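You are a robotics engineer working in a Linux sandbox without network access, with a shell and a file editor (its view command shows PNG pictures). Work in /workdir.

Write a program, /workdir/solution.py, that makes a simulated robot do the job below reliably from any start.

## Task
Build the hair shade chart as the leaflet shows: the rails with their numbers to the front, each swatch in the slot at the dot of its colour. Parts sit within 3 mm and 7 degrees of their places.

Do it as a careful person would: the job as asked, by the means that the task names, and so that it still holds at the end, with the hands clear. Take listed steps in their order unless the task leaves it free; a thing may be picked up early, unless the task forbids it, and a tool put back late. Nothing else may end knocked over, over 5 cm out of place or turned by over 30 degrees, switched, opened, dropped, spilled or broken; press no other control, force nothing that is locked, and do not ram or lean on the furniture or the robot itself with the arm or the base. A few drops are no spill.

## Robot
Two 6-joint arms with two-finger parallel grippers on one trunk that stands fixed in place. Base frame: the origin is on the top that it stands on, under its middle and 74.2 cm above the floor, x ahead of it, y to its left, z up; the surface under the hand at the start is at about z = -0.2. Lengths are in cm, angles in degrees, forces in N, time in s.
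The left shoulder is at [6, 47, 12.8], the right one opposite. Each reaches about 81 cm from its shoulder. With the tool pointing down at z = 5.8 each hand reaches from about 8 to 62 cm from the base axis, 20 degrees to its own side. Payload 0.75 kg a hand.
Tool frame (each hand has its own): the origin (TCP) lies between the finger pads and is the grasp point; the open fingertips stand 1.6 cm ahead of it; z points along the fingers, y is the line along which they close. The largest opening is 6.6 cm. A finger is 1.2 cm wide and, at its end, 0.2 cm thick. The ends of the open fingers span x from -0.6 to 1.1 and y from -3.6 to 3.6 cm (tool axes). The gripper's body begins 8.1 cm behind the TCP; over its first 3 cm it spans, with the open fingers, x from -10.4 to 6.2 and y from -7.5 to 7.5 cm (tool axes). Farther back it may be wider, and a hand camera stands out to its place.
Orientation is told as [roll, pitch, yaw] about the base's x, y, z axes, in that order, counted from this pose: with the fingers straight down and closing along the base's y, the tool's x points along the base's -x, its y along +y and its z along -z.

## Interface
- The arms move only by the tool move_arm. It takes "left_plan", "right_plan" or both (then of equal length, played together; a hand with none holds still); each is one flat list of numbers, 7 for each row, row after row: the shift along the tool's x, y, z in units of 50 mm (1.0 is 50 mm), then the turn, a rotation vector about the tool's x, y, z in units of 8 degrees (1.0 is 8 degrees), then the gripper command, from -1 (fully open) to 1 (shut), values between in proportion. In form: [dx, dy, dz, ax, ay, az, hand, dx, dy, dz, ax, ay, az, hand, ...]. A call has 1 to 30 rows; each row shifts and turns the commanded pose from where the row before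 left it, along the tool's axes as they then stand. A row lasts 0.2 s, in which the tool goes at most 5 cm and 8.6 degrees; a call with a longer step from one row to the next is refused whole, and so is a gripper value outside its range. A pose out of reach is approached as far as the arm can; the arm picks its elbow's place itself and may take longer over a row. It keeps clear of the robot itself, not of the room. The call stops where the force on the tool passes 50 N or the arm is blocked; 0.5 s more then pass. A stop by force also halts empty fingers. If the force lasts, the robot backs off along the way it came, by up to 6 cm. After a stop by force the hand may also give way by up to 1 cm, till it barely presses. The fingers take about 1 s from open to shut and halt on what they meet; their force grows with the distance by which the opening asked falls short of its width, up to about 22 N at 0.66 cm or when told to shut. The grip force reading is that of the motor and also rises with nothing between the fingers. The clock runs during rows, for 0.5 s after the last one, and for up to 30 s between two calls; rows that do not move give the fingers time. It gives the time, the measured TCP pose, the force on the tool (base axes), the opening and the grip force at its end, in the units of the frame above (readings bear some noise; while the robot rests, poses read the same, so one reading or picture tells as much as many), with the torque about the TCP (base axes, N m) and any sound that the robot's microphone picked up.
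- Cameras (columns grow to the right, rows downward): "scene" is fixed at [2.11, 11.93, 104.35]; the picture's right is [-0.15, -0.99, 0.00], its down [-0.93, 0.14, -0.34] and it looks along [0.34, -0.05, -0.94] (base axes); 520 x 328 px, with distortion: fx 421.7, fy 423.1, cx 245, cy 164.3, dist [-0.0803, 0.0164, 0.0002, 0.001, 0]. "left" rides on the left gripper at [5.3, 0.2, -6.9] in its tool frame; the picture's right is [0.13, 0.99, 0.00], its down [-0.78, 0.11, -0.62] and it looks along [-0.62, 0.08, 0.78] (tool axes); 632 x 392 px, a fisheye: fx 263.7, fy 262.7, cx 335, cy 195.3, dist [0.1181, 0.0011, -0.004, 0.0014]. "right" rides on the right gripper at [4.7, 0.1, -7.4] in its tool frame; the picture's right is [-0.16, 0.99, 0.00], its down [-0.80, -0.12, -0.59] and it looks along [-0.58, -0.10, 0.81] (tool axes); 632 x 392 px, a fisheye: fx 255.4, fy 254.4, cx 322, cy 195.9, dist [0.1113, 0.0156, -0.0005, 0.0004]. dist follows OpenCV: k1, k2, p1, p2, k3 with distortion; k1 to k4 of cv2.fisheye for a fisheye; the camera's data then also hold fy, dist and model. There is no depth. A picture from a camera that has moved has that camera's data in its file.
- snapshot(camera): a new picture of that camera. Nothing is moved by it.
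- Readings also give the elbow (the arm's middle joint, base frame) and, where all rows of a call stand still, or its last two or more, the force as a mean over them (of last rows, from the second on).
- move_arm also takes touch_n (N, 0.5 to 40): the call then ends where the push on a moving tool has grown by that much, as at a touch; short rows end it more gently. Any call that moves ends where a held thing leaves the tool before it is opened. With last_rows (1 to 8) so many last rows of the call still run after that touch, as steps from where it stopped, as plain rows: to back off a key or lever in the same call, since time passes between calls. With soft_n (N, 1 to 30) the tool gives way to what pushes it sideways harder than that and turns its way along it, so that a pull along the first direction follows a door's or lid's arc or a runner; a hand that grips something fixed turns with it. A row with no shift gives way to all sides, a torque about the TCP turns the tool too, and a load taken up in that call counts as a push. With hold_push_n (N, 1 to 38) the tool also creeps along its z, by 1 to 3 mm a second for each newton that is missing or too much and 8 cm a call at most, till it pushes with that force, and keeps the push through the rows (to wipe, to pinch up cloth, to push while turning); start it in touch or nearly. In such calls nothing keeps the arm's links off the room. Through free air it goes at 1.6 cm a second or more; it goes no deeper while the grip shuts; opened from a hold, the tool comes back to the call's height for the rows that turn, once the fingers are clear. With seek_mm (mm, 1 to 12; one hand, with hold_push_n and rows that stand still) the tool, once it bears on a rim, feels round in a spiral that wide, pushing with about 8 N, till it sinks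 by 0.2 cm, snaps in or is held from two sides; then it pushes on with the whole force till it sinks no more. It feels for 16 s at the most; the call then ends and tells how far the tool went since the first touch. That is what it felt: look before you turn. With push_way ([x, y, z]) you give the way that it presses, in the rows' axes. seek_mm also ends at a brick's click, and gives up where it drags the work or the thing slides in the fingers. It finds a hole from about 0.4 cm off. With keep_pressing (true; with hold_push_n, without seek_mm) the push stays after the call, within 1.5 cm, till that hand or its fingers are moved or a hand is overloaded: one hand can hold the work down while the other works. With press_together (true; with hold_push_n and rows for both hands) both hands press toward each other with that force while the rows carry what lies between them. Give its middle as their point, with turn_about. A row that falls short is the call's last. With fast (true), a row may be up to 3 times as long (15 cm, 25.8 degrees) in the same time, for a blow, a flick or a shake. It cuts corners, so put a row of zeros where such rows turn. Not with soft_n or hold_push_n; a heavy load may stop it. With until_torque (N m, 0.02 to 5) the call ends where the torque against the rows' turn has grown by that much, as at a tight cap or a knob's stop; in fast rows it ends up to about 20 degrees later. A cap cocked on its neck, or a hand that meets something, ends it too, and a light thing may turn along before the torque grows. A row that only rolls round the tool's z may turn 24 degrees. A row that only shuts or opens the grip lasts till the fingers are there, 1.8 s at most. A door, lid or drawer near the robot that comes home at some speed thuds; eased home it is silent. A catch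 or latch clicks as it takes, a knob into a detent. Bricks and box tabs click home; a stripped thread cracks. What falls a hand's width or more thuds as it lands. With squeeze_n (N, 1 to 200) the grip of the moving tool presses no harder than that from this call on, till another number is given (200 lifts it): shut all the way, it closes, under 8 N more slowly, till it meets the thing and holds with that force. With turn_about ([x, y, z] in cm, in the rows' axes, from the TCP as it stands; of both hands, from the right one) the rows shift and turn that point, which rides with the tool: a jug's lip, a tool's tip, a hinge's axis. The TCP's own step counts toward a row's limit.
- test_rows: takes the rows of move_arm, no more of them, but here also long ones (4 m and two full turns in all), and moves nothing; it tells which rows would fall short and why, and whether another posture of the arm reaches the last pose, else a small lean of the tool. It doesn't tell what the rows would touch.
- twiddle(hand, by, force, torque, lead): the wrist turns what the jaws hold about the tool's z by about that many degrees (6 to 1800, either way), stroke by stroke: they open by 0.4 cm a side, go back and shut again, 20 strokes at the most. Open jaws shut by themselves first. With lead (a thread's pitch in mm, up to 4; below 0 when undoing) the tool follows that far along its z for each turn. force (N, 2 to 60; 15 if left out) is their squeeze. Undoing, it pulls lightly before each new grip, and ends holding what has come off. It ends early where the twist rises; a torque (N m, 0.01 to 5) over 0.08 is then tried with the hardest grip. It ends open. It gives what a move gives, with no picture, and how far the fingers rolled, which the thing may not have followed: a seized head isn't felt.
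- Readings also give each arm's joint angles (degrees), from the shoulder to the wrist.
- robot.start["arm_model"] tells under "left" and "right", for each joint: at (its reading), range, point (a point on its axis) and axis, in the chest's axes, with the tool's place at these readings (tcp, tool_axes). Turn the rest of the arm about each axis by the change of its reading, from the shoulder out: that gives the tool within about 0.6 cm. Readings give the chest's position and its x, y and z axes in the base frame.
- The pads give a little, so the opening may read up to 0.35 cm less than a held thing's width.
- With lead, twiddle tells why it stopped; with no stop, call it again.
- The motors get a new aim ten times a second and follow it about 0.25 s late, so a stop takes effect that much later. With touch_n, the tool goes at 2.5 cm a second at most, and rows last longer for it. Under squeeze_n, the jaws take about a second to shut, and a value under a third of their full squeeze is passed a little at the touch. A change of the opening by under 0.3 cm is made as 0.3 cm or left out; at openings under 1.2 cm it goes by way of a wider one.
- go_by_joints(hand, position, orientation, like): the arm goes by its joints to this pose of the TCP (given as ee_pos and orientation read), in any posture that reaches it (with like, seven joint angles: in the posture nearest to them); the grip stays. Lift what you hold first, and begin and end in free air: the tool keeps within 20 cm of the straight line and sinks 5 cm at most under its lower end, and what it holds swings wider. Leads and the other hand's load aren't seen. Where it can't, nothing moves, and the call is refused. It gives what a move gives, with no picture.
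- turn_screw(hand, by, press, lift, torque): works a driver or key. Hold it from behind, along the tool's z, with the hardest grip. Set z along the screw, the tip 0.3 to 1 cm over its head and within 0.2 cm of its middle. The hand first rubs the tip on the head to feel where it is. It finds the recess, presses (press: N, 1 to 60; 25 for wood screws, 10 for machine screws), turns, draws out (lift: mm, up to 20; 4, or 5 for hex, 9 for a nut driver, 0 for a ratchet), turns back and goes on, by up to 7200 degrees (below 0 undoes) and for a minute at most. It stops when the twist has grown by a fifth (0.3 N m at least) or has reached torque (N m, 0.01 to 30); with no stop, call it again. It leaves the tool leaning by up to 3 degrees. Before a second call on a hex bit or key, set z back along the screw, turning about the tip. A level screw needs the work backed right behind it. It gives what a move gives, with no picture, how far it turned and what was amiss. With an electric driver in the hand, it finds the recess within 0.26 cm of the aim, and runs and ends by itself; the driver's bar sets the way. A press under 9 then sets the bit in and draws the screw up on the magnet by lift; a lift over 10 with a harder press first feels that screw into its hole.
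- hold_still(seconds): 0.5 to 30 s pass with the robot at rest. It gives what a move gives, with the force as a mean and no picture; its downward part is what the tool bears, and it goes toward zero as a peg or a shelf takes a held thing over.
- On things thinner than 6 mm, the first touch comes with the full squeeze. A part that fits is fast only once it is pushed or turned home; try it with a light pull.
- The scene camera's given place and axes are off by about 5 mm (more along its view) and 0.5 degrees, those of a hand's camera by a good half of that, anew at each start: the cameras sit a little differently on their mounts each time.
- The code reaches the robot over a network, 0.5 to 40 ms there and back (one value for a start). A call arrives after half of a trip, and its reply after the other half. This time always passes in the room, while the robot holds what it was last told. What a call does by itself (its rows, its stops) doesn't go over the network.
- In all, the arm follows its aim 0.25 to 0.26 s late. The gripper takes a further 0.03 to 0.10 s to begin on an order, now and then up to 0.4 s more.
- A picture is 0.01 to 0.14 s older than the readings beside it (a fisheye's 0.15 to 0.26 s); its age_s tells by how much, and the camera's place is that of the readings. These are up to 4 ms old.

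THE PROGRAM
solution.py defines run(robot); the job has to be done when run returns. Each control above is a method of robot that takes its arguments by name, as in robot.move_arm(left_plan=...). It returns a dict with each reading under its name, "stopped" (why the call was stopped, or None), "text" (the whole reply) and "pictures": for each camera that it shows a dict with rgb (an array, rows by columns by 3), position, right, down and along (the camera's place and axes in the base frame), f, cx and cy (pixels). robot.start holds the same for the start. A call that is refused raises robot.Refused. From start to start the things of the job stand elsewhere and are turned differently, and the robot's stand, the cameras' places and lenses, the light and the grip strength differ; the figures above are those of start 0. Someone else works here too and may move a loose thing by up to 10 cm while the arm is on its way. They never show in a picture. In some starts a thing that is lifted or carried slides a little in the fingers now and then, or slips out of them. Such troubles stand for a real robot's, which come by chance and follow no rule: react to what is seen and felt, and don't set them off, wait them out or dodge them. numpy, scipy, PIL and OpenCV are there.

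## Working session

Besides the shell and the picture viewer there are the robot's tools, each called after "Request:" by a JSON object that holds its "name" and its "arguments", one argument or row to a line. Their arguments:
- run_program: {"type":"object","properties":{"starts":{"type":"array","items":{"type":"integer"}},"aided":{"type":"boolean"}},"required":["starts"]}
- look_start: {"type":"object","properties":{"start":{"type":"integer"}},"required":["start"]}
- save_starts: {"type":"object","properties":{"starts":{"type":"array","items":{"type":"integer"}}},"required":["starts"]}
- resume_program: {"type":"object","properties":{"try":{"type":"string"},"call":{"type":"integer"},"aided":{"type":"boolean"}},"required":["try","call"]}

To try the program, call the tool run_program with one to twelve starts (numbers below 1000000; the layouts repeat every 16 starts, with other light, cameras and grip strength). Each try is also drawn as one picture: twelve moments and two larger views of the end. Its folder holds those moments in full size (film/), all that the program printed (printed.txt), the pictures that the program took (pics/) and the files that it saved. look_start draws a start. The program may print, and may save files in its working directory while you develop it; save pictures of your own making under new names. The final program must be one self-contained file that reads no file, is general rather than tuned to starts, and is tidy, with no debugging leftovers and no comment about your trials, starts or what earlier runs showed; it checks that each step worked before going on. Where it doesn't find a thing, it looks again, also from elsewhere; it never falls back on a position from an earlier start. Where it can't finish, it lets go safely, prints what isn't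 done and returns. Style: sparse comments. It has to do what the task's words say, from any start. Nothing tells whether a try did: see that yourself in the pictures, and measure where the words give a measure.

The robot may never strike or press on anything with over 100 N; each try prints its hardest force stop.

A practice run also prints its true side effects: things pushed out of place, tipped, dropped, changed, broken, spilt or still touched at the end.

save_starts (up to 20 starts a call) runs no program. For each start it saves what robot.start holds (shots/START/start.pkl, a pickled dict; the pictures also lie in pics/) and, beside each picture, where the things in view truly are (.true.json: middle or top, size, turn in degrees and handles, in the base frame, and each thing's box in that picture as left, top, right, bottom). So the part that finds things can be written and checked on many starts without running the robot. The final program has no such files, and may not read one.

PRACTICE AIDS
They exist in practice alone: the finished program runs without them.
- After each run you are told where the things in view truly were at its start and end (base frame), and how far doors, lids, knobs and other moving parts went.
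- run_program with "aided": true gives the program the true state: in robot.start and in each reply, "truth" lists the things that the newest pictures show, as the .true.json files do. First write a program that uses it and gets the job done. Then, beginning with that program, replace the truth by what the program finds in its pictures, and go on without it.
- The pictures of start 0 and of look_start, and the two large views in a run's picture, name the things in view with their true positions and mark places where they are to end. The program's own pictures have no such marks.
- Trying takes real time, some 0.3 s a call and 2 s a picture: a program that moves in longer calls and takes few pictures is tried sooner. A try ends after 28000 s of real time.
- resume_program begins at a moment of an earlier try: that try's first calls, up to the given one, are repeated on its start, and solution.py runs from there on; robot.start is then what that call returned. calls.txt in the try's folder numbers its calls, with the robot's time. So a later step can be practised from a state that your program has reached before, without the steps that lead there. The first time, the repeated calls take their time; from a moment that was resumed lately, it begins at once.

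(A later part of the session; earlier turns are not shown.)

```bash
cd /workdir && ls && wc -l src/*.py && cat src/10_geometry.py src/20_shapes.py src/30_vision.py
```

```text
dev
old
pics
runs
shots
solution.py
src
start0
tmp
   94 src/10_geometry.py
  176 src/20_shapes.py
  185 src/30_vision.py
  214 src/40_world.py
  197 src/50_arm.py
  256 src/60_find.py
  210 src/70_plan.py
   94 src/75_look.py
  273 src/80_job.py
 1699 total
"""Builds the hair shade chart: the header sign, the three rails, then the swatches from the back row to the front.

The arms' readings are too coarse for the fits, so the hand cameras match edge models of all the parts, and one
Kalman filter keeps the parts' poses together with the errors of the arms. Lengths are in cm.
"""
import time
from contextlib import suppress
from itertools import combinations, product

import cv2
import numpy as np
from scipy.ndimage import gaussian_filter1d
from scipy.optimize import linear_sum_assignment
from scipy.spatial import ConvexHull
from scipy.spatial.transform import Rotation

DEG = np.pi / 180
EX, EY, EZ = np.eye(3)
RANDOM = np.random.default_rng(0)


class Setback(Exception):
    """A step did not work."""


# ---------------------------------------------------------------- poses

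def pose(R=None, p=(0, 0, 0)):
    T = np.eye(4)
    T[:3, 3] = p
    if R is not None:
        T[:3, :3] = R
    return T


def shift(p):
    return pose(None, p)


def turn(axis, degrees):
    return pose(cv2.Rodrigues(axis * degrees * DEG)[0])


def about_y(a):
    return np.array([[np.cos(a), 0, np.sin(a)], [0, 1, 0], [-np.sin(a), 0, np.cos(a)]])


def about_z(a):
    return np.array([[np.cos(a), -np.sin(a), 0], [np.sin(a), np.cos(a), 0], [0, 0, 1]])


def inv(T):
    return pose(T[:3, :3].T, -T[:3, :3].T @ T[:3, 3])


def apply(T, P):
    return np.asarray(P, float) @ T[:3, :3].T + T[:3, 3]


def scaled(T, factor):
    return pose(T[:3, :3], T[:3, 3] * factor)


def from_twist(x):
    return pose(cv2.Rodrigues(x[3:])[0], x[:3])


def to_twist(T):
    return np.r_[T[:3, 3], Rotation.from_matrix(T[:3, :3]).as_rotvec()]


def adjoint(T):
    R, A = T[:3, :3], np.zeros((6, 6))
    A[:3, :3] = A[3:, 3:] = R
    A[:3, 3:] = np.cross(T[:3, 3], R.T).T
    return A


def unit(v):
    return v / (np.linalg.norm(v, axis=-1, keepdims=True) + 1e-12)


def tilt_of(T):
    return np.arccos(np.clip(T[2, 2], -1, 1)) / DEG


def toppled(T):
    return tilt_of(T) > 50


def spread(xy, z, tilt, yaw):
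    return np.array([xy, xy, z, tilt * DEG, tilt * DEG, yaw * DEG])


# ---------------------------------------------------------------- the kit at its nominal size, and the hand
# Chart frame: origin on the mat under the stand's middle dot, x to the back, y to the left.

STEP_PITCH, STEP_TOPS = 5.02, (1.32, 3.34, 5.35)
GROOVE, GROOVE_DEPTH = np.array([8.6, 0, 6.86]), 1.66
PEG_Y, PEG_HEIGHT = 11.53, 1.23
RAIL_HALF, RAIL_HEIGHT = 1.887, 1.7
SLOTS = np.array([[0.41, 4.408 * j, RAIL_HEIGHT] for j in (2, 1, 0, -1, -2)])
POCKETS = np.array([(x, 4.82 * j - 28.67, 0) for x in (-8.21, 0.31, 8.84) for j in range(-2, 3)])
SLOT_HALF, SLOT_DEPTH, DOT_X = 0.638, 1.22, -1.09
SIGN_HALF, SIGN_HEIGHT = 0.24, 10.72
FOOT_HALF, FOOT_HEIGHT = np.array([0.587, 0.878]), 2.98
TUFT = np.array([[3.0, 0.8], [4.0, 1.06], [5.1, 1.25], [6.1, 1.28], [7.0, 1.03]])
LYING = pose(np.c_[-EZ, -EX, EY], (0, -3, 0.62))  # a swatch on its back, along y
TIP = np.array([0.37, 0, 1.57])
DOWN = np.diag([-1.0, 1, -1, 1])


class Shape:
    """Edge samples and convex solids of a thing. An edge's side is 1 if the face is the brighter, -1 if the darker."""

    def __init__(self):
        self.rows, self.solids, self.frames = np.zeros((0, 18)), [], []

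    def edge(self, P, tangent, inward, face, side, slack, beyond=(0, 0, 0)):
        columns = [P, tangent, inward, face, beyond, (side, slack, len(self.rows))]
        self.rows = np.vstack([self.rows, np.hstack([np.broadcast_to(c, (len(P), 3)) for c in columns])])

    def line(self, a, b, inward, face, side, slack, beyond=(0, 0, 0)):
        a, b = np.array(a, float), np.array(b, float)
        n = int(np.ceil(3 + np.linalg.norm(b - a) / 0.7))
        self.edge(np.linspace(a, b, n + 2)[1:-1], (b - a) / n, inward, face, side, slack, beyond)

    def oval(self, centre, rx, ry, side, slack, n=12):
        a = (np.arange(n) + 0.5) * 2 * np.pi / n
        out = np.c_[rx * np.cos(a), ry * np.sin(a), 0 * a]
        tangent = np.c_[-rx * np.sin(a), ry * np.cos(a), 0 * a] * 2 * np.pi / n
        self.edge(centre + out, tangent, -unit(out), EZ, side, slack)

    def opening(self, centre, hx, hy, slack):
        for out, along in ((hx * EX, hy * EY), (-hx * EX, hy * EY), (hy * EY, hx * EX), (-hy * EY, hx * EX)):
            self.line(centre + out - along, centre + out + along, -unit(out), EZ, -1, slack)

    def solid(self, corners, pitch=0.5):
        """Keeps a convex solid as its planes and as points along its edges."""
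        corners = np.array(corners, float)
        planes = ConvexHull(corners).equations
        planes = planes[np.unique(planes.round(4), axis=0, return_index=True)[1]]
        on = np.abs(corners @ planes[:, :3].T + planes[:, 3]) < 1e-6
        self.solids.append(planes)
        self.frames.append(np.vstack([corners] + [
            np.linspace(corners[i], corners[j], int(np.linalg.norm(corners[i] - corners[j]) / pitch) + 2)[1:-1]
            for i, j in combinations(range(len(corners)), 2) if (on[i] & on[j]).sum() > 1]))

    def block(self, lo, hi):
        self.solid(list(product(*zip(lo, hi))))

    def outline(self, lo, hi, slack, top=0, walls=0, creases=False):
        """The outline of a box; with creases, the whole rim of its top counts too."""
        mid, half = np.add(lo, hi) / 2, np.subtract(hi, lo) / 2
        faces = [s * e for e in (EX, EY, EZ) for s in (1, -1)]
        for face, other in product(faces, faces):
            side = top if face[2] > 0 else walls
            if face @ other == 0 and side is not None:
                at, along = mid + half * (face + other), half * np.cross(face, other)
                self.line(at - along, at + along, -other, face, side, slack,
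                          (0, 0, 0) if creases and face[2] > 0 else other)

    def box(self, lo, hi, *style):
        self.block(lo, hi)
        self.outline(lo, hi, *style)


def stand_shape():
    s, half = Shape(), 12.895
    xs, zs = (-7.455, -2.477, 2.534, 7.545, 9.66), (*STEP_TOPS, GROOVE[2])
    for i, z in enumerate(zs):
        s.block((xs[i], -half, 0), (xs[i + 1], half, z))
        for y in (half, -half):
            out = np.sign(y) * EY
            s.line((xs[i], y, z), (xs[i + 1], y, z), -out, EZ, -1, 0.04, out)
            s.line((xs[i], y, z), (xs[i], y, zs[i - 1] if i else 0), -out, -EX, -1, 0.04, out)
            s.line((xs[i], y, 0), (xs[i + 1], y, 0), EZ, out, -1, 0.06, -EZ)
    for i, z in enumerate(STEP_TOPS):
        x = (i - 1) * STEP_PITCH
        s.oval(np.array([x, 0, z]), 0.79, 0.79, 1, 0.01, 16)
        for y in (PEG_Y, -PEG_Y):
            s.oval(np.array([x, y, z + PEG_HEIGHT]), 0.345, 0.345, 1, 0.03, 8)
            s.block((x - 0.3, y - 0.3, z), (x + 0.3, y + 0.3, z + PEG_HEIGHT + 0.25))
    s.line((xs[0], -half, 0), (xs[0], half, 0), EZ, -EX, -1, 0.06, -EZ)
    s.line((xs[0], -half, zs[0]), (xs[0], half, zs[0]), EX, EZ, -1, 0.04, -EX)
    s.line((xs[4], -half, zs[3]), (xs[4], half, zs[3]), -EX, EZ, -1, 0.04, EX)
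    s.opening(GROOVE, 0.32, 10.1, 0.02)
    return s


def bench_shape():
    """The racks, the sign's holder, the room that the leaflet takes and the mat."""
    s = Shape()
    for x in (-8.2, 0.31, 8.83):
        s.box((x - 1.395, -40.47, 0), (x + 1.395, -16.89, 0.96), 0.05, -1, -1)
    s.box((10.85, 18.08, 0), (13.82, 40.06, 2.23), 0.06, -1, -1)
    s.solid([(x + 0.33 * z, y, z) for x, y, z in product((17, 19), (-30, 20), (0, 36))], 4)
    s.outline((-14.1, -42.9, -0.3), (15.66, 42.9, 0), 0.15, 0, None, True)
    return s


def rail_shape():
    s = Shape()
    s.box((-RAIL_HALF, -12.65, 0), (RAIL_HALF, 12.65, RAIL_HEIGHT), 0.02, 1, None, True)
    for slot in SLOTS:
        s.opening(slot, SLOT_HALF, 0.936, 0.01)
        s.oval(np.r_[DOT_X, slot[1], RAIL_HEIGHT + 0.06], 0.595, 0.595, 0, 0.01)
    for y in (PEG_Y, -PEG_Y):
        s.oval(np.array([0, y, RAIL_HEIGHT]), 0.41, 0.41, -1, 0.01)
    return s


def sign_shape():
    s = Shape()
    s.box((-SIGN_HALF, -10, 0), (SIGN_HALF, 10, SIGN_HEIGHT), 0.02, 1, 0, True)
    for x in (SIGN_HALF, -SIGN_HALF):
        s.line((x, -10, 7.47), (x, 10, 7.47), EZ, np.sign(x) * EX, -1, 0.02)
    return s


def tuft_surface(a, z):
    """Points and normals on the tuft, by angle and height."""
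    r, slope = np.interp(z, *TUFT.T), np.interp(z + 0.2, *TUFT.T) / 0.4 - np.interp(z - 0.2, *TUFT.T) / 0.4
    return (np.stack(np.broadcast_arrays(0.53 * r * np.cos(a), r * np.sin(a), z), -1),
            unit(np.stack(np.broadcast_arrays(np.cos(a) / 0.53, np.sin(a), -slope), -1)))


def swatch_shape():
    s, heights, facet = Shape(), np.linspace(3.4, 6.8, 7), np.pi / 12
    s.box((*-FOOT_HALF, 0), (*FOOT_HALF, FOOT_HEIGHT), 0.015)
    s.oval(7.03 * EZ, 0.358, 0.69, 1, 0.03)
    for a, way in product(np.arange(24) * facet, (0.5, -0.5)):
        P, out = tuft_surface(a, heights)
        s.edge(P, 4 * (tuft_surface(a, heights + 0.1)[0] - P), -out, tuft_surface(a + way * facet, heights)[1], 0, 0.06,
               tuft_surface(a - way * facet, heights)[1])
    s.solid(np.vstack([tuft_surface(np.arange(8) * np.pi / 4, z)[0] for z in (3.2, 5.5, 6.95)]), 1.3)
    return s


def finger_shape(gap, scale):
    """Both fingers in the tool frame, with the outline of their ends."""
    s = Shape()
    for sign in (1, -1):
        def at(points):
            return (np.array(points) + [0, gap / 2, 0]) * [1, sign, 1] * scale
        near, far, far_root, outer, outer_root = at([(0.88, -0.02, 1.57), (-0.13, -0.02, 1.57), (-1.38, 0.33, -1.92),
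                                                     (0.88, 0.1, 1.57), (1.37, 1.36, -1.08)])
        s.line(near, far, sign * EY, EX - EZ, -1, 0.01)
        s.line(far, far_root, sign * EY, EX - EZ, -1, 0.01)
        s.line(outer, outer_root, -EX, EX - EZ, -1, 0.03)
        sections = [list(product(*spans)) for spans in (
            ((-0.15, 0.9), (-0.02, 0.2), [1.6]), ((-2.0, 2.3), (0.42, 2.5), [-3.5]),
            ((-2.4, 3.2), (0.55, 2.7), [-5.2]), ((-2.0, 2.6), (0.6, 2.7), [-8.1]))]
        for lower, upper in zip(sections, sections[1:]):
            s.solid(at(lower + upper))
    return s


def body_shape(camera, scale):
    """The rest of the hand: slide, camera, bracket and wrist."""
    s = Shape()
    for lo, hi in (((-2.0, -7.5, -11.2), (2.6, 7.5, -7.3)), (camera + (-2.5, -1.2, -2.5), camera + (1.4, 1.2, 0.2)),
                   ((-10.6, -2.4, -14.5), (-2.0, 2.4, -10.2)), ((-4, -4, -24), (4, 4, -11.2))):
        s.block(np.multiply(lo, scale), np.multiply(hi, scale))
    return s


BENCH, STAND, RAIL, SIGN, SWATCH = bench_shape(), stand_shape(), rail_shape(), sign_shape(), swatch_shape()


# ---------------------------------------------------------------- pictures

BINS = 16


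class View:
    """One picture of a hand camera."""

    def __init__(self, picture):
        self.rgb = np.asarray(picture['rgb'], np.float32)
        self.focal = np.array([picture['f'], picture.get('fy', picture['f'])])
        self.centre = np.array([picture['cx'], picture['cy']])
        self.dist = np.asarray(picture['dist'], float)
        axes = np.array([picture['right'], picture['down'], picture['along']]).T
        self.read = pose(Rotation.from_matrix(axes).as_matrix(), picture['position'])
        self.size = np.array(self.rgb.shape[1::-1])
        self.free = cv2.circle(np.zeros(self.rgb.shape[:2], np.uint8), tuple(map(int, self.centre)),
                               int(0.49 * self.size[0]) - 4, 1, -1)
        self.free[:4] = self.free[-4:] = self.free[:, :4] = self.free[:, -4:] = 0
        self.camera = self.beside_fingers = self._chamfer = None
        self.screens, self.fresh = [], True

    def mask_fingers(self, shape, T):
        free = self.free.copy()
        for frame in shape.frames:
            hull = cv2.convexHull(self.project(apply(T, frame)).astype(np.int32))
            cv2.polylines(cv2.fillConvexPoly(free, hull, 0), [hull], True, 0, 8)
        self.beside_fingers = free > 0

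    def project(self, P):
        r = np.hypot(P[..., 0], P[..., 1]) + 1e-9
        t = np.arctan2(r, P[..., 2])
        t2, k = t * t, self.dist
        bent = t * (1 + t2 * (k[0] + t2 * (k[1] + t2 * (k[2] + t2 * k[3]))))
        return P[..., :2] * (bent / r)[..., None] * self.focal + self.centre

    def pixel(self, uv):
        at = np.clip(np.rint(uv).astype(int), 0, self.size - 1)
        return at[..., 1], at[..., 0]

    def contains(self, uv):
        return self.free[self.pixel(uv)] > 0

    def pick(self, image, uv):
        flat = uv.reshape(len(uv), -1, 2).astype(np.float32)
        out = cv2.remap(image, flat[..., 0], flat[..., 1], cv2.INTER_LINEAR, borderMode=cv2.BORDER_REPLICATE)
        return out.reshape(*uv.shape[:-1], 3)

    def chamfer(self, uv, normal, side):
        """Distance in pixels to the nearest edge of the picture that runs the same way."""
        if self._chamfer is None:
            smooth = cv2.GaussianBlur(np.sqrt(self.rgb + 8) * 22, (0, 0), 0.9)
            gx, gy = cv2.Sobel(smooth, cv2.CV_32F, 1, 0), cv2.Sobel(smooth, cv2.CV_32F, 0, 1)
            best = (gx * gx + gy * gy).argmax(2)[..., None]
            gx, gy = (np.take_along_axis(g, best, 2)[..., 0] for g in (gx, gy))
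            edges = cv2.Canny(gx.astype(np.int16), gy.astype(np.int16), 22, 40, L2gradient=True) > 0
            angle = np.arctan2(gy, gx)
            maps = np.array([cv2.distanceTransform(
                (~(edges & (np.cos(angle - k * 2 * np.pi / BINS) > 0.92))).astype(np.uint8), cv2.DIST_L2, 3)
                for k in range(BINS)])
            maps = np.rint(np.minimum(maps, 85) * 3).astype(np.uint8)
            self._chamfer = np.concatenate([maps, np.minimum(maps, np.roll(maps, BINS // 2, 0))])
        angle = np.arctan2(normal[..., 1], normal[..., 0]) + np.pi * (side < 0)
        k = np.rint(angle * BINS / (2 * np.pi)).astype(int) % BINS + BINS * (side == 0)
        return self._chamfer[(k, *self.pixel(uv))] / 3

    def edge_offsets(self, uv, normal, side, reach):
        """How far along each normal the edge lies (pixels, told in linear light), and how distinct it is (0 to 1)."""
        steps = np.arange(-np.ceil(reach) - 3.5, np.ceil(reach) + 3.6, 0.5)
        along = normal[:, ::-1] * [1, -1]
        profile = self.pick(self.rgb, uv[:, None, None] + steps[:, None, None] * normal[:, None, None]
                            + np.array([-1.3, 0, 1.3])[:, None] * along[:, None, None]).mean(2)
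        slope, linear = (2 * gaussian_filter1d(p, 1.4, axis=1, order=1) for p in (profile, profile ** 2.2))
        strength = np.sqrt((slope ** 2).mean(2))
        strength *= side[:, None] * slope.mean(2) > -0.3 * strength
        peak = (strength >= np.roll(strength, 1, 1)) & (strength > np.roll(strength, -1, 1)) & (np.abs(steps) <= reach)
        i, k = np.arange(len(uv)), (np.sqrt(strength) * np.exp(-0.7 * (steps / reach) ** 2) * peak).argmax(1)
        a, b, c = (np.log((linear[i, k + d] ** 2).sum(1) + 1) for d in (-2, 0, 2))
        offset = steps[k] + np.clip(0.5 * (a - c) / np.minimum(a - 2 * b + c, -0.2), -0.8, 0.8)
        return offset, np.clip((strength[i, k] - 2) / 6, 0, 1) * peak[i, k]


def hidden(points, eye, planes):
    """Which points a convex solid hides from the eye."""
    start = points @ planes[:, :3].T + planes[:, 3] + 0.02
    end = planes[:, :3] @ eye + planes[:, 3] + 0.02
    with np.errstate(divide='ignore', invalid='ignore'):
        t = start / (start - end)
    enter = np.where(start > 0, np.where(end > 0, 2, t), 0).max(1)
    leave = np.where((start <= 0) & (end > 0), t, 1).min(1)
    return enter < leave


def unhidden(points, eye, screens):
    ok = np.ones(len(points), bool)
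    for shape, T in screens:
        local, lens = apply(inv(T), points), apply(inv(T), eye)
        for planes in shape.solids:
            ok &= ~hidden(local, lens, planes)
    return ok


def facing(rows, eyes):
    """Which edge samples show from each eye: marks on a face that is turned to it, and outlines."""
    P, face, beyond = rows[:, 0:3], rows[:, 9:12], rows[:, 12:15]
    least = 0.1 * np.linalg.norm(eyes, axis=-1, keepdims=True) * ~beyond.any(1)
    return (eyes @ face.T - (P * face).sum(1) > least) & (eyes @ beyond.T <= (P * beyond).sum(1))


class Edges:
    """The edge samples of a thing that a picture should show."""

    def __init__(self, view, rows):
        self.view, self.P, self.tangent, self.inward = view, rows[:, 0:3], rows[:, 3:6], rows[:, 6:9]
        self.side, self.slack, self.group = rows[:, 15], rows[:, 16], rows[:, 17].astype(int)

    def project(self, placed):
        view = self.view
        T = inv(view.camera) @ placed
        P = apply(T, self.P)
        self.uv = view.project(P)
        D = np.stack([(view.project(P + 1e-4 * e) - self.uv) * 1e4 for e in np.eye(3)], 2)
        tangent = np.einsum('nij,nj->ni', D, self.tangent @ T[:3, :3].T)
        self.normal = across(tangent, np.einsum('nij,nj->ni', D, self.inward @ T[:3, :3].T))
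        self.share = np.minimum(np.linalg.norm(tangent, axis=1) / 4, 1)
        self.zoom = view.focal[0] / np.linalg.norm(P, axis=1)
        D = D @ view.camera[:3, :3].T
        self.flow = np.concatenate([D, np.cross(apply(placed, self.P)[:, None], D)], 2)
        return self

    def measure(self, reach):
        """Finds the edges nearby and sums up what they tell of a twist of the thing."""
        offset, distinct = self.view.edge_offsets(self.uv, self.normal, self.side, reach)
        self.ok = distinct * np.clip(1 - (offset / (1.2 * reach)) ** 2, 0, 1) ** 2
        weight = self.ok * self.share
        self.found, self.expected = weight.sum(), self.share.sum()
        weight /= 0.4 ** 2 + np.bincount(self.group, weight)[self.group] * ((self.slack * self.zoom) ** 2 + 0.1 ** 2)
        J = np.einsum('ni,nij->nj', self.normal, self.flow)
        self.information, self.pull = J.T @ (J * weight[:, None]), J.T @ (weight * offset)
        return self


def across(tangent, inward):
    normal = unit(tangent[:, ::-1] * [1, -1])
    return normal * np.sign((normal * inward).sum(1))[:, None]


def visible_edges(view, placed, screens):
    """For each shape and pose, its edges in the picture, or None."""
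    eye, kept = view.camera[:3, 3], []
    for shape, T in placed:
        rows = shape.rows[facing(shape.rows, apply(inv(T), eye))]
        kept.append(rows[view.contains(view.project(apply(inv(view.camera) @ T, rows[:, :3])))])
    ok = unhidden(np.vstack([apply(T, rows[:, :3]) for (_, T), rows in zip(placed, kept)]), eye,
                  placed + screens + view.screens)
    return [Edges(view, rows[k]).project(T) if k.sum() > 3 else None
            for (_, T), rows, k in zip(placed, kept, np.split(ok, np.cumsum([len(rows) for rows in kept])))]


def lock_on(edges, covariance):
    """The likely twist that lays these edges best on those of their picture."""
    if not edges:
        return np.zeros(6)
    uv, normal, side, flow, share = (np.concatenate([getattr(e, name) for e in edges])
                                     for name in ('uv', 'normal', 'side', 'flow', 'share'))
    k = RANDOM.permutation(len(uv))[:300]
    values, vectors = np.linalg.eigh(covariance)
    modes = vectors * np.sqrt(np.maximum(values, 1e-12))
    _, sizes, order = np.linalg.svd((flow[k] @ modes).reshape(-1, 6) / np.sqrt(len(k)), full_matrices=False)
    modes = modes @ order.T
    flow, best, pixels = (flow[k] @ modes).reshape(-1, 6), np.zeros((1, 6)), sizes[0]
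    while pixels > (1 if best.any() else 2.2):
        z = np.vstack([best, RANDOM.choice(best, 1200) + RANDOM.normal(size=(1200, 6)) * np.minimum(1, pixels / sizes)])
        d = edges[0].view.chamfer(uv[k] + (z @ flow.T).reshape(len(z), -1, 2), normal[k], side[k])
        merit = (1 / (1 + (d / max(2, 0.4 * pixels)) ** 2)) @ share[k] / share[k].sum() - 0.003 * (z ** 2).sum(1)
        best, pixels = z[np.argsort(-merit)[:12]], 0.6 * pixels
    return modes @ best[0]


def colours_at(view, points, screens):
    uv = view.project(apply(inv(view.camera), points))
    ok = view.beside_fingers[view.pixel(uv)] & unhidden(points, view.camera[:3, 3], screens + view.screens)
    return view.rgb[view.pixel(uv[ok])]
```

```bash
cd /workdir && cat src/40_world.py src/50_arm.py
```

```text
# ---------------------------------------------------------------- what is known of the things

RESTING, RACKED, UNSETTLED = spread(0.12, 0.01, 0.1, 3), spread(0.04, 0.01, 0.1, 0.4), spread(0.12, 0.3, 1.5, 1.5)


class Filter:
    """Mean and covariance of everything that is estimated."""

    def __init__(self):
        self.x, self.P = np.zeros(0), np.zeros((0, 0))

    def add(self, sigma):
        n, m = len(self.x), len(sigma)
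        self.x, self.P = np.pad(self.x, (0, m)), np.pad(self.P, (0, m))
        block = np.arange(n, n + m)
        self.renew(block, sigma)
        return block

    def renew(self, block, sigma, kept=0.0):
        self.x[block] *= kept
        self.P[block] *= kept
        self.P[:, block] *= kept
        self.P[block, block] += (1 - kept ** 2) * np.square(sigma)

    def jacobian(self, function, block):
        """How the pose that a function gives moves, as a twist in the chart frame, with the state."""
        A, back = np.zeros((6, len(self.x))), inv(function())
        for i in block:
            self.x[i] += 1e-6
            D = function() @ back
            self.x[i] -= 1e-6
            A[:, i] = np.r_[D[:3, 3], D[2, 1], D[0, 2], D[1, 0]] * 1e6
        return A

    def explain(self, A, P, twist):
        """Moves the state so as to account for a twist, and returns the covariance that this leaves of P."""
        gain = P @ A.T @ np.linalg.inv(A @ P @ A.T + 1e-10 * np.eye(6))
        self.x += gain @ twist
        return P - gain @ A @ P

    def observe(self, A, miss, sigma):
        gain = self.P @ A.T @ np.linalg.inv(A @ self.P @ A.T + np.diag(np.square(sigma)))
        self.x += gain @ miss
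        self.P -= gain @ A @ self.P

    def solve(self, prior, measured):
        """One Gauss-Newton step on pairs of edges and their Jacobians; returns the covariance after it."""
        H = sum((A.T @ e.information @ A for e, A in measured), 0 * self.P)
        P = np.linalg.solve(np.eye(len(self.x)) + self.P @ H, self.P)
        self.x = prior + P @ (sum(A.T @ e.pull for e, A in measured) + H @ (self.x - prior))
        return (P + P.T) / 2


class Thing:
    """A part. Its pose counts from the hand that holds it, if one does."""

    def __init__(self, state, name, shape, parent=None, seat=None, shades=()):
        self.state, self.name, self.shape, self.block = state, name, shape, state.add(np.zeros(6))
        self.parent, self.seat, self.shades, self.colours, self.failed_grips = parent, seat, list(shades), [], []
        self.rest = self.holder = None
        self.mounted = self.searched = False
        self.match, self.seen, self.last = 0, 0, np.array([0, -28 if shape is SWATCH else 28])

    def local(self):
        return self.rest @ from_twist(self.state.x[self.block])

    def pose(self):
        return self.holder.hand() @ self.local() if self.holder else self.local()

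    def home(self):
        return self.parent.pose() @ shift(self.seat)

    def put(self, T, sigma):
        self.rest, self.holder = T, None
        self.state.renew(self.block, sigma)

    def lose(self):
        if self.rest is not None:
            self.last = self.pose()[:2, 3]
        self.rest, self.holder, self.mounted, self.searched = None, None, False, False

    def pass_to(self, holder):
        T, before, F = self.pose(), self.jacobian(), np.eye(len(self.state.x))
        self.rest, self.holder = inv(holder.hand()) @ T if holder else T, holder
        F[self.block] += adjoint(inv(T)) @ (before - self.jacobian())
        self.state.P = F @ self.state.P @ F.T

    def clamp(self, grip):
        """Shut pads hold the grip's frame midway between them and square to them."""
        T = self.local() @ grip
        A = adjoint(shift(-T[:3, 3])) @ self.state.jacobian(self.local, self.block)
        self.state.observe(A[[1, 5]], [-T[1, 3], T[0, 0] / T[1, 0]], (0.04, 0.3 * DEG))

    def jacobian(self):
        return self.state.jacobian(self.pose, np.r_[self.block, self.holder.block] if self.holder else self.block)


class World:
    """The chart frame. It keeps the kit's nominal size, so the robot is scaled in it."""

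    def __init__(self, robot):
        self.robot, self.state, self.origin = robot, Filter(), np.eye(4)
        self.block = self.state.add(np.r_[spread(1.5, 0.6, 0.05, 3), 0.025])
        self.arms = self.left, self.right = [Arm(self, name) for name in ('left', 'right')]
        self.bench, self.stand = Thing(self.state, 'bench', BENCH), Thing(self.state, 'stand', STAND)
        self.bench.put(np.eye(4), np.zeros(6))
        self.stand.put(np.eye(4), spread(0.03, 0, 0, 0.1))
        self.sign = Thing(self.state, 'header sign', SIGN, self.stand, GROOVE - GROOVE_DEPTH * EZ)
        self.rails, self.rows = [], []
        for step, (tone, shades) in enumerate(SHADES.items()):
            seat = (step - 1) * STEP_PITCH, 0, STEP_TOPS[step] + 0.07
            rail = Thing(self.state, tone + ' rail', RAIL, self.stand, seat, [dot for dot, _ in shades.values()])
            self.rails.append(rail)
            self.rows.append([Thing(self.state, name + ' swatch', SWATCH, rail, None, [tuft])
                              for name, (_, tuft) in shades.items()])
        self.swatches = sum(self.rows, [])
        self.things = [self.bench, self.stand, self.sign] + self.rails + self.swatches

    def scale(self):
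        return 1.035 + self.state.x[self.block[6]]

    def base(self):
        return from_twist(self.state.x[self.block[:6]]) @ scaled(self.origin, self.scale())

    def from_base(self, T):
        return self.base() @ scaled(T, self.scale())

    def to_base(self, T):
        return scaled(inv(self.base()) @ T, 1 / self.scale())

    def other(self, arm):
        return self.left if arm is self.right else self.right

    def known(self):
        return [thing for thing in self.things if thing.rest is not None]

    def placed(self, but=()):
        return [(thing.shape, thing.pose()) for thing in self.known() if thing not in but]

    def family(self, parent):
        return [parent] + [kin for t in self.known() if t.mounted and t.parent is parent for kin in self.family(t)]

    def loosen(self, things, sigma, frame):
        """Allows for a common movement of some things, told in a frame of the chart."""
        A = np.vstack([adjoint(inv(thing.pose()) @ frame) * sigma for thing in things])
        block = np.concatenate([thing.block for thing in things])
        self.state.P[np.ix_(block, block)] += A @ A.T

    def memory(self):
        return self.origin, self.state.x.copy(), self.state.P.copy(), [(t.rest, t.match, t.seen) for t in self.things]

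    def recall(self, memory):
        self.origin, self.state.x[:], self.state.P[:], things = memory
        for thing, values in zip(self.things, things):
            thing.rest, thing.match, thing.seen = values

    def look(self, arm, *doubts):
        """Takes a picture. For each doubt, it also tries whether that thing has moved by that spread in that frame."""
        view = arm.snapshot()
        before, chart = self.memory(), self.family(self.stand)
        self.fuse(view, arm)
        for thing, sigma, frame in doubts:
            if thing.seen > 10 and thing.match < 0.82:
                plain, match, edges = self.memory(), thing.match, view.edges
                self.recall(before)
                self.loosen(chart if thing in chart else [thing], sigma, frame)
                loose = self.memory()
                self.fuse(view, arm)
                if thing.match > max(match + 0.12, 0.5):
                    before = loose
                else:
                    self.recall(plain)
                    view.camera, view.edges = arm.camera(), edges
        return view

    def fuse(self, view, arm):
        """Updates the state from a picture, and notes for each thing how well it matched.

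        A further picture from a hand that has not moved tells nothing new about the parts that lie about.
        """
        state, prior, other = self.state, self.state.x.copy(), self.other(arm)

        def sight(things):
            view.camera = arm.camera()
            view.screens = arm.parts(arm.hand())[:1] + other.parts(other.hand())
            return dict(zip(things, visible_edges(view, [(t.shape, t.pose()) for t in things], self.placed(things))))

        for thing in self.things:
            thing.match = thing.seen = 0
        known = self.things[:2] + [t for t in self.known()[2:] if view.fresh or t.holder or t.mounted]
        camera = state.jacobian(arm.camera, arm.block)
        edges, jacobians, P = sight(known), {thing: thing.jacobian() - camera for thing in known}, state.P
        for group in [[t for t in known if not t.holder], self.family(self.stand)] + [[t] for t in known[2:]]:
            A, left = jacobians[group[0]], P
            for part in (1, 0.3):
                shown = [edges[t].project(t.pose()) for t in group if edges[t]]
                twist = lock_on(shown, part ** 2 * A @ P @ A.T)
                left = state.explain(A, P, twist)
                if twist.any():
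                    edges.update(sight(group))
            P = left
        edges = {thing: e for thing, e in edges.items() if e}
        for reach in (4, 3, 2.5, 2):
            for thing, e in edges.items():
                e.project(thing.pose()).measure(reach)
                thing.match, thing.seen = e.found / e.expected, e.expected
            P = state.solve(prior, [(e, jacobians[thing]) for thing, e in edges.items() if thing.match > 0.35])
            view.camera = arm.camera()
        state.P, view.edges = P, edges
        for thing in self.known():
            thing.rest = thing.local()
            state.x[thing.block] = 0


# ---------------------------------------------------------------- the arms

REACH = 59.4
WOBBLE = np.array([0.025, 0.025, 0.04, 0.04, 0.04, 0.05]) * DEG


class Chain:
    """An arm's kinematics in the base frame. Joints: waist, shoulder, elbow, forearm, wrist, twist."""

    def __init__(self, start, name):
        model = start['arm_model'][name]
        shoulder, elbow, wrist = np.array(model['point'])[[1, 3, 5]]
        self.shoulder = shoulder @ np.array(start['chest axes']) + start['chest position']
        self.upper, self.fore = np.linalg.norm(elbow - shoulder), np.linalg.norm(wrist - elbow)
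        self.wrist = np.array(model['tool_axes']) @ (wrist - model['tcp'])

    def forward(self, q):
        upper = about_z(q[0]) @ about_y(q[1])
        fore = upper @ about_y(q[2])
        R = fore @ about_z(q[3]) @ about_y(q[4]) @ about_z(q[5])
        return pose(R, self.shoulder + self.upper * upper[:, 2] + self.fore * fore[:, 2] - R @ self.wrist)

    def inverse(self, T):
        v, a, b = apply(T, self.wrist) - self.shoulder, self.upper, self.fore
        waist, elbow = np.arctan2(v[1], v[0]), np.arccos(np.clip((v @ v - a * a - b * b) / (2 * a * b), -1, 1))
        shoulder = np.arctan2(np.hypot(v[0], v[1]), v[2]) - np.arctan2(b * np.sin(elbow), a + b * np.cos(elbow))
        R = (about_z(waist) @ about_y(shoulder + elbow)).T @ T[:3, :3]
        return np.array([waist, shoulder, elbow, np.arctan2(R[1, 2], R[0, 2]), np.arccos(np.clip(R[2, 2], -1, 1)),
                         np.arctan2(R[2, 1], -R[2, 0])])

    def stretch(self, T):
        return np.linalg.norm(apply(T, self.wrist) - self.shoulder)

    def within_reach(self, T):
        out = apply(T, self.wrist) - self.shoulder
        excess = np.hypot(*out[:2]) - np.sqrt((REACH + 0.35) ** 2 - out[2] ** 2)
        return shift(-max(0, excess) * unit(out * (1, 1, 0))) @ T

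    def line(self, first, last, speed):
        """Joint angles, row by row, along a straight way that starts and ends gently."""
        start, end = self.forward(first), self.within_reach(self.forward(last))
        last = self.inverse(end)
        n = int(max(np.linalg.norm((end - start)[:3, 3]), np.linalg.norm(last - first) / 2 / DEG) / speed) + 3
        return [self.inverse(self.within_reach(pose(self.forward(first + t * (last - first))[:3, :3],
                                                    (start + t * (end - start))[:3, 3])))
                for t in (1 - np.cos(np.linspace(0, np.pi, n)[1:])) / 2]


def read_pose(position, orientation):
    return pose(Rotation.from_euler('xyz', orientation, degrees=True).as_matrix(), position) @ DOWN


class Arm:
    """Moves a hand to poses of the chart frame, allowing for the errors and the friction of its joints."""

    def __init__(self, world, name):
        self.world, self.robot, self.state, self.name = world, world.robot, world.state, name
        self.side = 1 if name == 'left' else -1
        self.chain = Chain(self.robot.start, name)
        self.offsets = self.state.add(np.array([1.0, 0.5, 0.6, 2.5, 2.0, 2.2]) * DEG)
        self.wobble = self.state.add(WOBBLE)
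        self.bracket = self.state.add(spread(0.25, 0.42, 0.25, 0.25))
        self.block = np.r_[world.block, self.offsets, self.wobble, self.bracket]
        self.grip, self.shapes, self.moved = -1.0, {}, True
        self.aim, angles = self.readings(self.robot.start)
        self.q = self.chain.inverse(self.aim)
        self.zero, self.mount = self.q - angles, inv(self.aim) @ View(self.robot.start['pictures'][name]).read
        self.note(self.robot.start)

    def readings(self, reply):
        angles = np.array(reply[self.name + '_joint angles'])[[0, 1, 3, 4, 5, 6]] * DEG
        return (read_pose(reply[self.name + '_ee_pos'], reply[self.name + '_orientation']),
                angles * [-self.side, 1, 1, -self.side, 1, -self.side])

    def note(self, reply):
        """Takes in a reply. Pose and joint angles are both rounded, and together they tell more than each."""
        self.gap, self.force = reply[self.name + '_finger_gap'], np.array(reply[self.name + '_wrist_force'])
        T, angles = self.readings(reply)
        q = self.chain.inverse(T)
        J = np.array([to_twist(inv(T) @ self.chain.forward(q + 1e-5 * e)) for e in np.eye(6)]) * 1e5
        J[:, :3] *= 0.1 * DEG / 0.01
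        self.joints = q + np.linalg.solve(J @ J.T + np.eye(6), angles + self.zero - q)
        self.read(self.joints)
        self.moved = True

    def read(self, q):
        self.state.renew(self.wobble, WOBBLE, np.exp(-np.abs(q - self.q).max() / (20 * DEG)))
        self.q = q

    def hand(self, q=None):
        x = self.state.x
        return self.world.from_base(self.chain.forward((self.q if q is None else q) + x[self.offsets] + x[self.wobble]))

    def joints_for(self, T):
        return self.chain.inverse(self.world.to_base(T)) - self.state.x[self.offsets] - self.state.x[self.wobble]

    def tips(self):
        return self.hand() @ shift(TIP * self.world.scale())

    def camera(self):
        return self.hand() @ scaled(self.mount @ from_twist(self.state.x[self.bracket]), self.world.scale())

    def parts(self, hand, gap=None):
        """The shapes of the fingers and of the rest of the hand, at a pose."""
        key = round(20 * (self.gap if gap is None else gap)) / 20, round(self.world.scale(), 2)
        if key not in self.shapes:
            self.shapes[key] = finger_shape(*key), body_shape(self.mount[:3, 3], key[1])
        return [(shape, hand) for shape in self.shapes[key]]

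    def snapshot(self):
        time.sleep(0.3)
        view = View(self.robot.snapshot(camera=self.name)['pictures'][self.name])
        self.read(self.chain.inverse(view.read @ inv(self.mount)))
        view.fresh, self.moved = self.moved, False
        view.mask_fingers(*self.parts(inv(self.camera()) @ self.hand())[0])
        return view

    def sight_fingers(self, views):
        """Finds the camera's place on the hand from the fingers, which stay dark in the brightest of many pictures."""
        view, state = self.snapshot(), self.state
        view.rgb = np.max([v.rgb for v in views + [view]], 0)
        rows, prior = finger_shape(self.gap, self.world.scale()).rows, state.x.copy()
        view.camera, edges = self.camera(), Edges(view, rows)
        A = -state.jacobian(self.camera, self.bracket)
        state.explain(A, state.P, lock_on([edges.project(self.hand())], A @ state.P @ A.T))
        for reach in (6, 4, 3, 2):
            view.camera = self.camera()
            P = state.solve(prior, [(edges.project(self.hand()).measure(reach), A)])
        if edges.found > 0.5 * edges.expected:
            state.P = P
        else:
            state.x = prior

    def play(self, q):
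        """Middle and half width of the band in which each joint's command moves while friction holds the joint."""
        load = 0.55 * np.sin(q[1]) + 0.45 * np.sin(q[1] + q[2])
        return (DEG * np.array([0, 0.3 - 1.85 * load, -0.55, 0, -0.17, 0]),
                DEG * np.array([0.29, 0.09 + 0.77 * load, 0.45, 0.08, 0.1, 0.26]))

    def jump(self, position):
        goal = read_pose(position, (0, 0, 0))
        try:
            self.note(self.robot.go_by_joints(hand=self.name, position=list(position), orientation=[0, 0, 0]))
            self.aim = goal
        except self.robot.Refused:
            self.send([goal])

    def send(self, aims, **options):
        """Commands these poses of the base frame, one a row where the steps allow it."""
        rows = []
        for aim in aims + aims[-1:]:
            step = to_twist(inv(self.aim) @ aim)
            for left in range(int(max(np.linalg.norm(step[:3]) / 4.8, np.linalg.norm(step[3:]) / 8 / DEG)) + 1, 0, -1):
                step = to_twist(inv(self.aim) @ aim) / left
                self.aim = self.aim @ from_twist(step)
                rows += [*np.round(step[:3] / 5, 7), *np.round(step[3:] / DEG / 8, 7), self.grip]
        for i in range(0, len(rows), 210):
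            reply = self.robot.move_arm(**{self.name + '_plan': [float(v) for v in rows[i:i + 210]]}, **options)
            self.note(reply)
            if reply['stopped']:
                self.settle(0)
                raise Setback(reply['stopped'])

    def settle(self, slack):
        """Takes the command, which drifts and is not told, to lie at this place in each joint's band."""
        self.aim = self.chain.forward(self.joints + self.play(self.joints)[0] + slack)

    def path(self, goals, speed, first):
        path = [first]
        for goal in goals:
            goal = self.world.from_base(self.chain.within_reach(self.world.to_base(goal)))
            path += self.chain.line(path[-1], self.joints_for(goal), speed)
        return path

    def go(self, *goals, speed=2.5, free=True):
        """Moves straight from pose to pose, at so many cm a row. In free air the outcome corrects the next move."""
        chain, path, aims = self.chain, self.path(goals, speed, self.joints), []
        slack = chain.inverse(self.aim) - path[0] - self.play(path[0])[0]
        for before, q in zip(path, path[1:]):
            middle, half = self.play(q)
            slack = np.clip(slack + 15 * (q - before), -half, half)
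            aims.append(chain.forward(q + middle + slack))
        self.send(aims, **({'touch_n': 22} if speed < 0.6 else {}))
        if free and self.force[2] > 14:
            raise Setback('the hand is blocked')
        if free:
            self.settle(slack)

    def set_gap(self, gap):
        """Sets the opening that the next rows ask for."""
        self.grip = float(np.clip(1 - gap / self.world.scale() / 3.3, -1, 1))

    def open(self, gap):
        self.set_gap(gap)
        self.send([self.aim])
```

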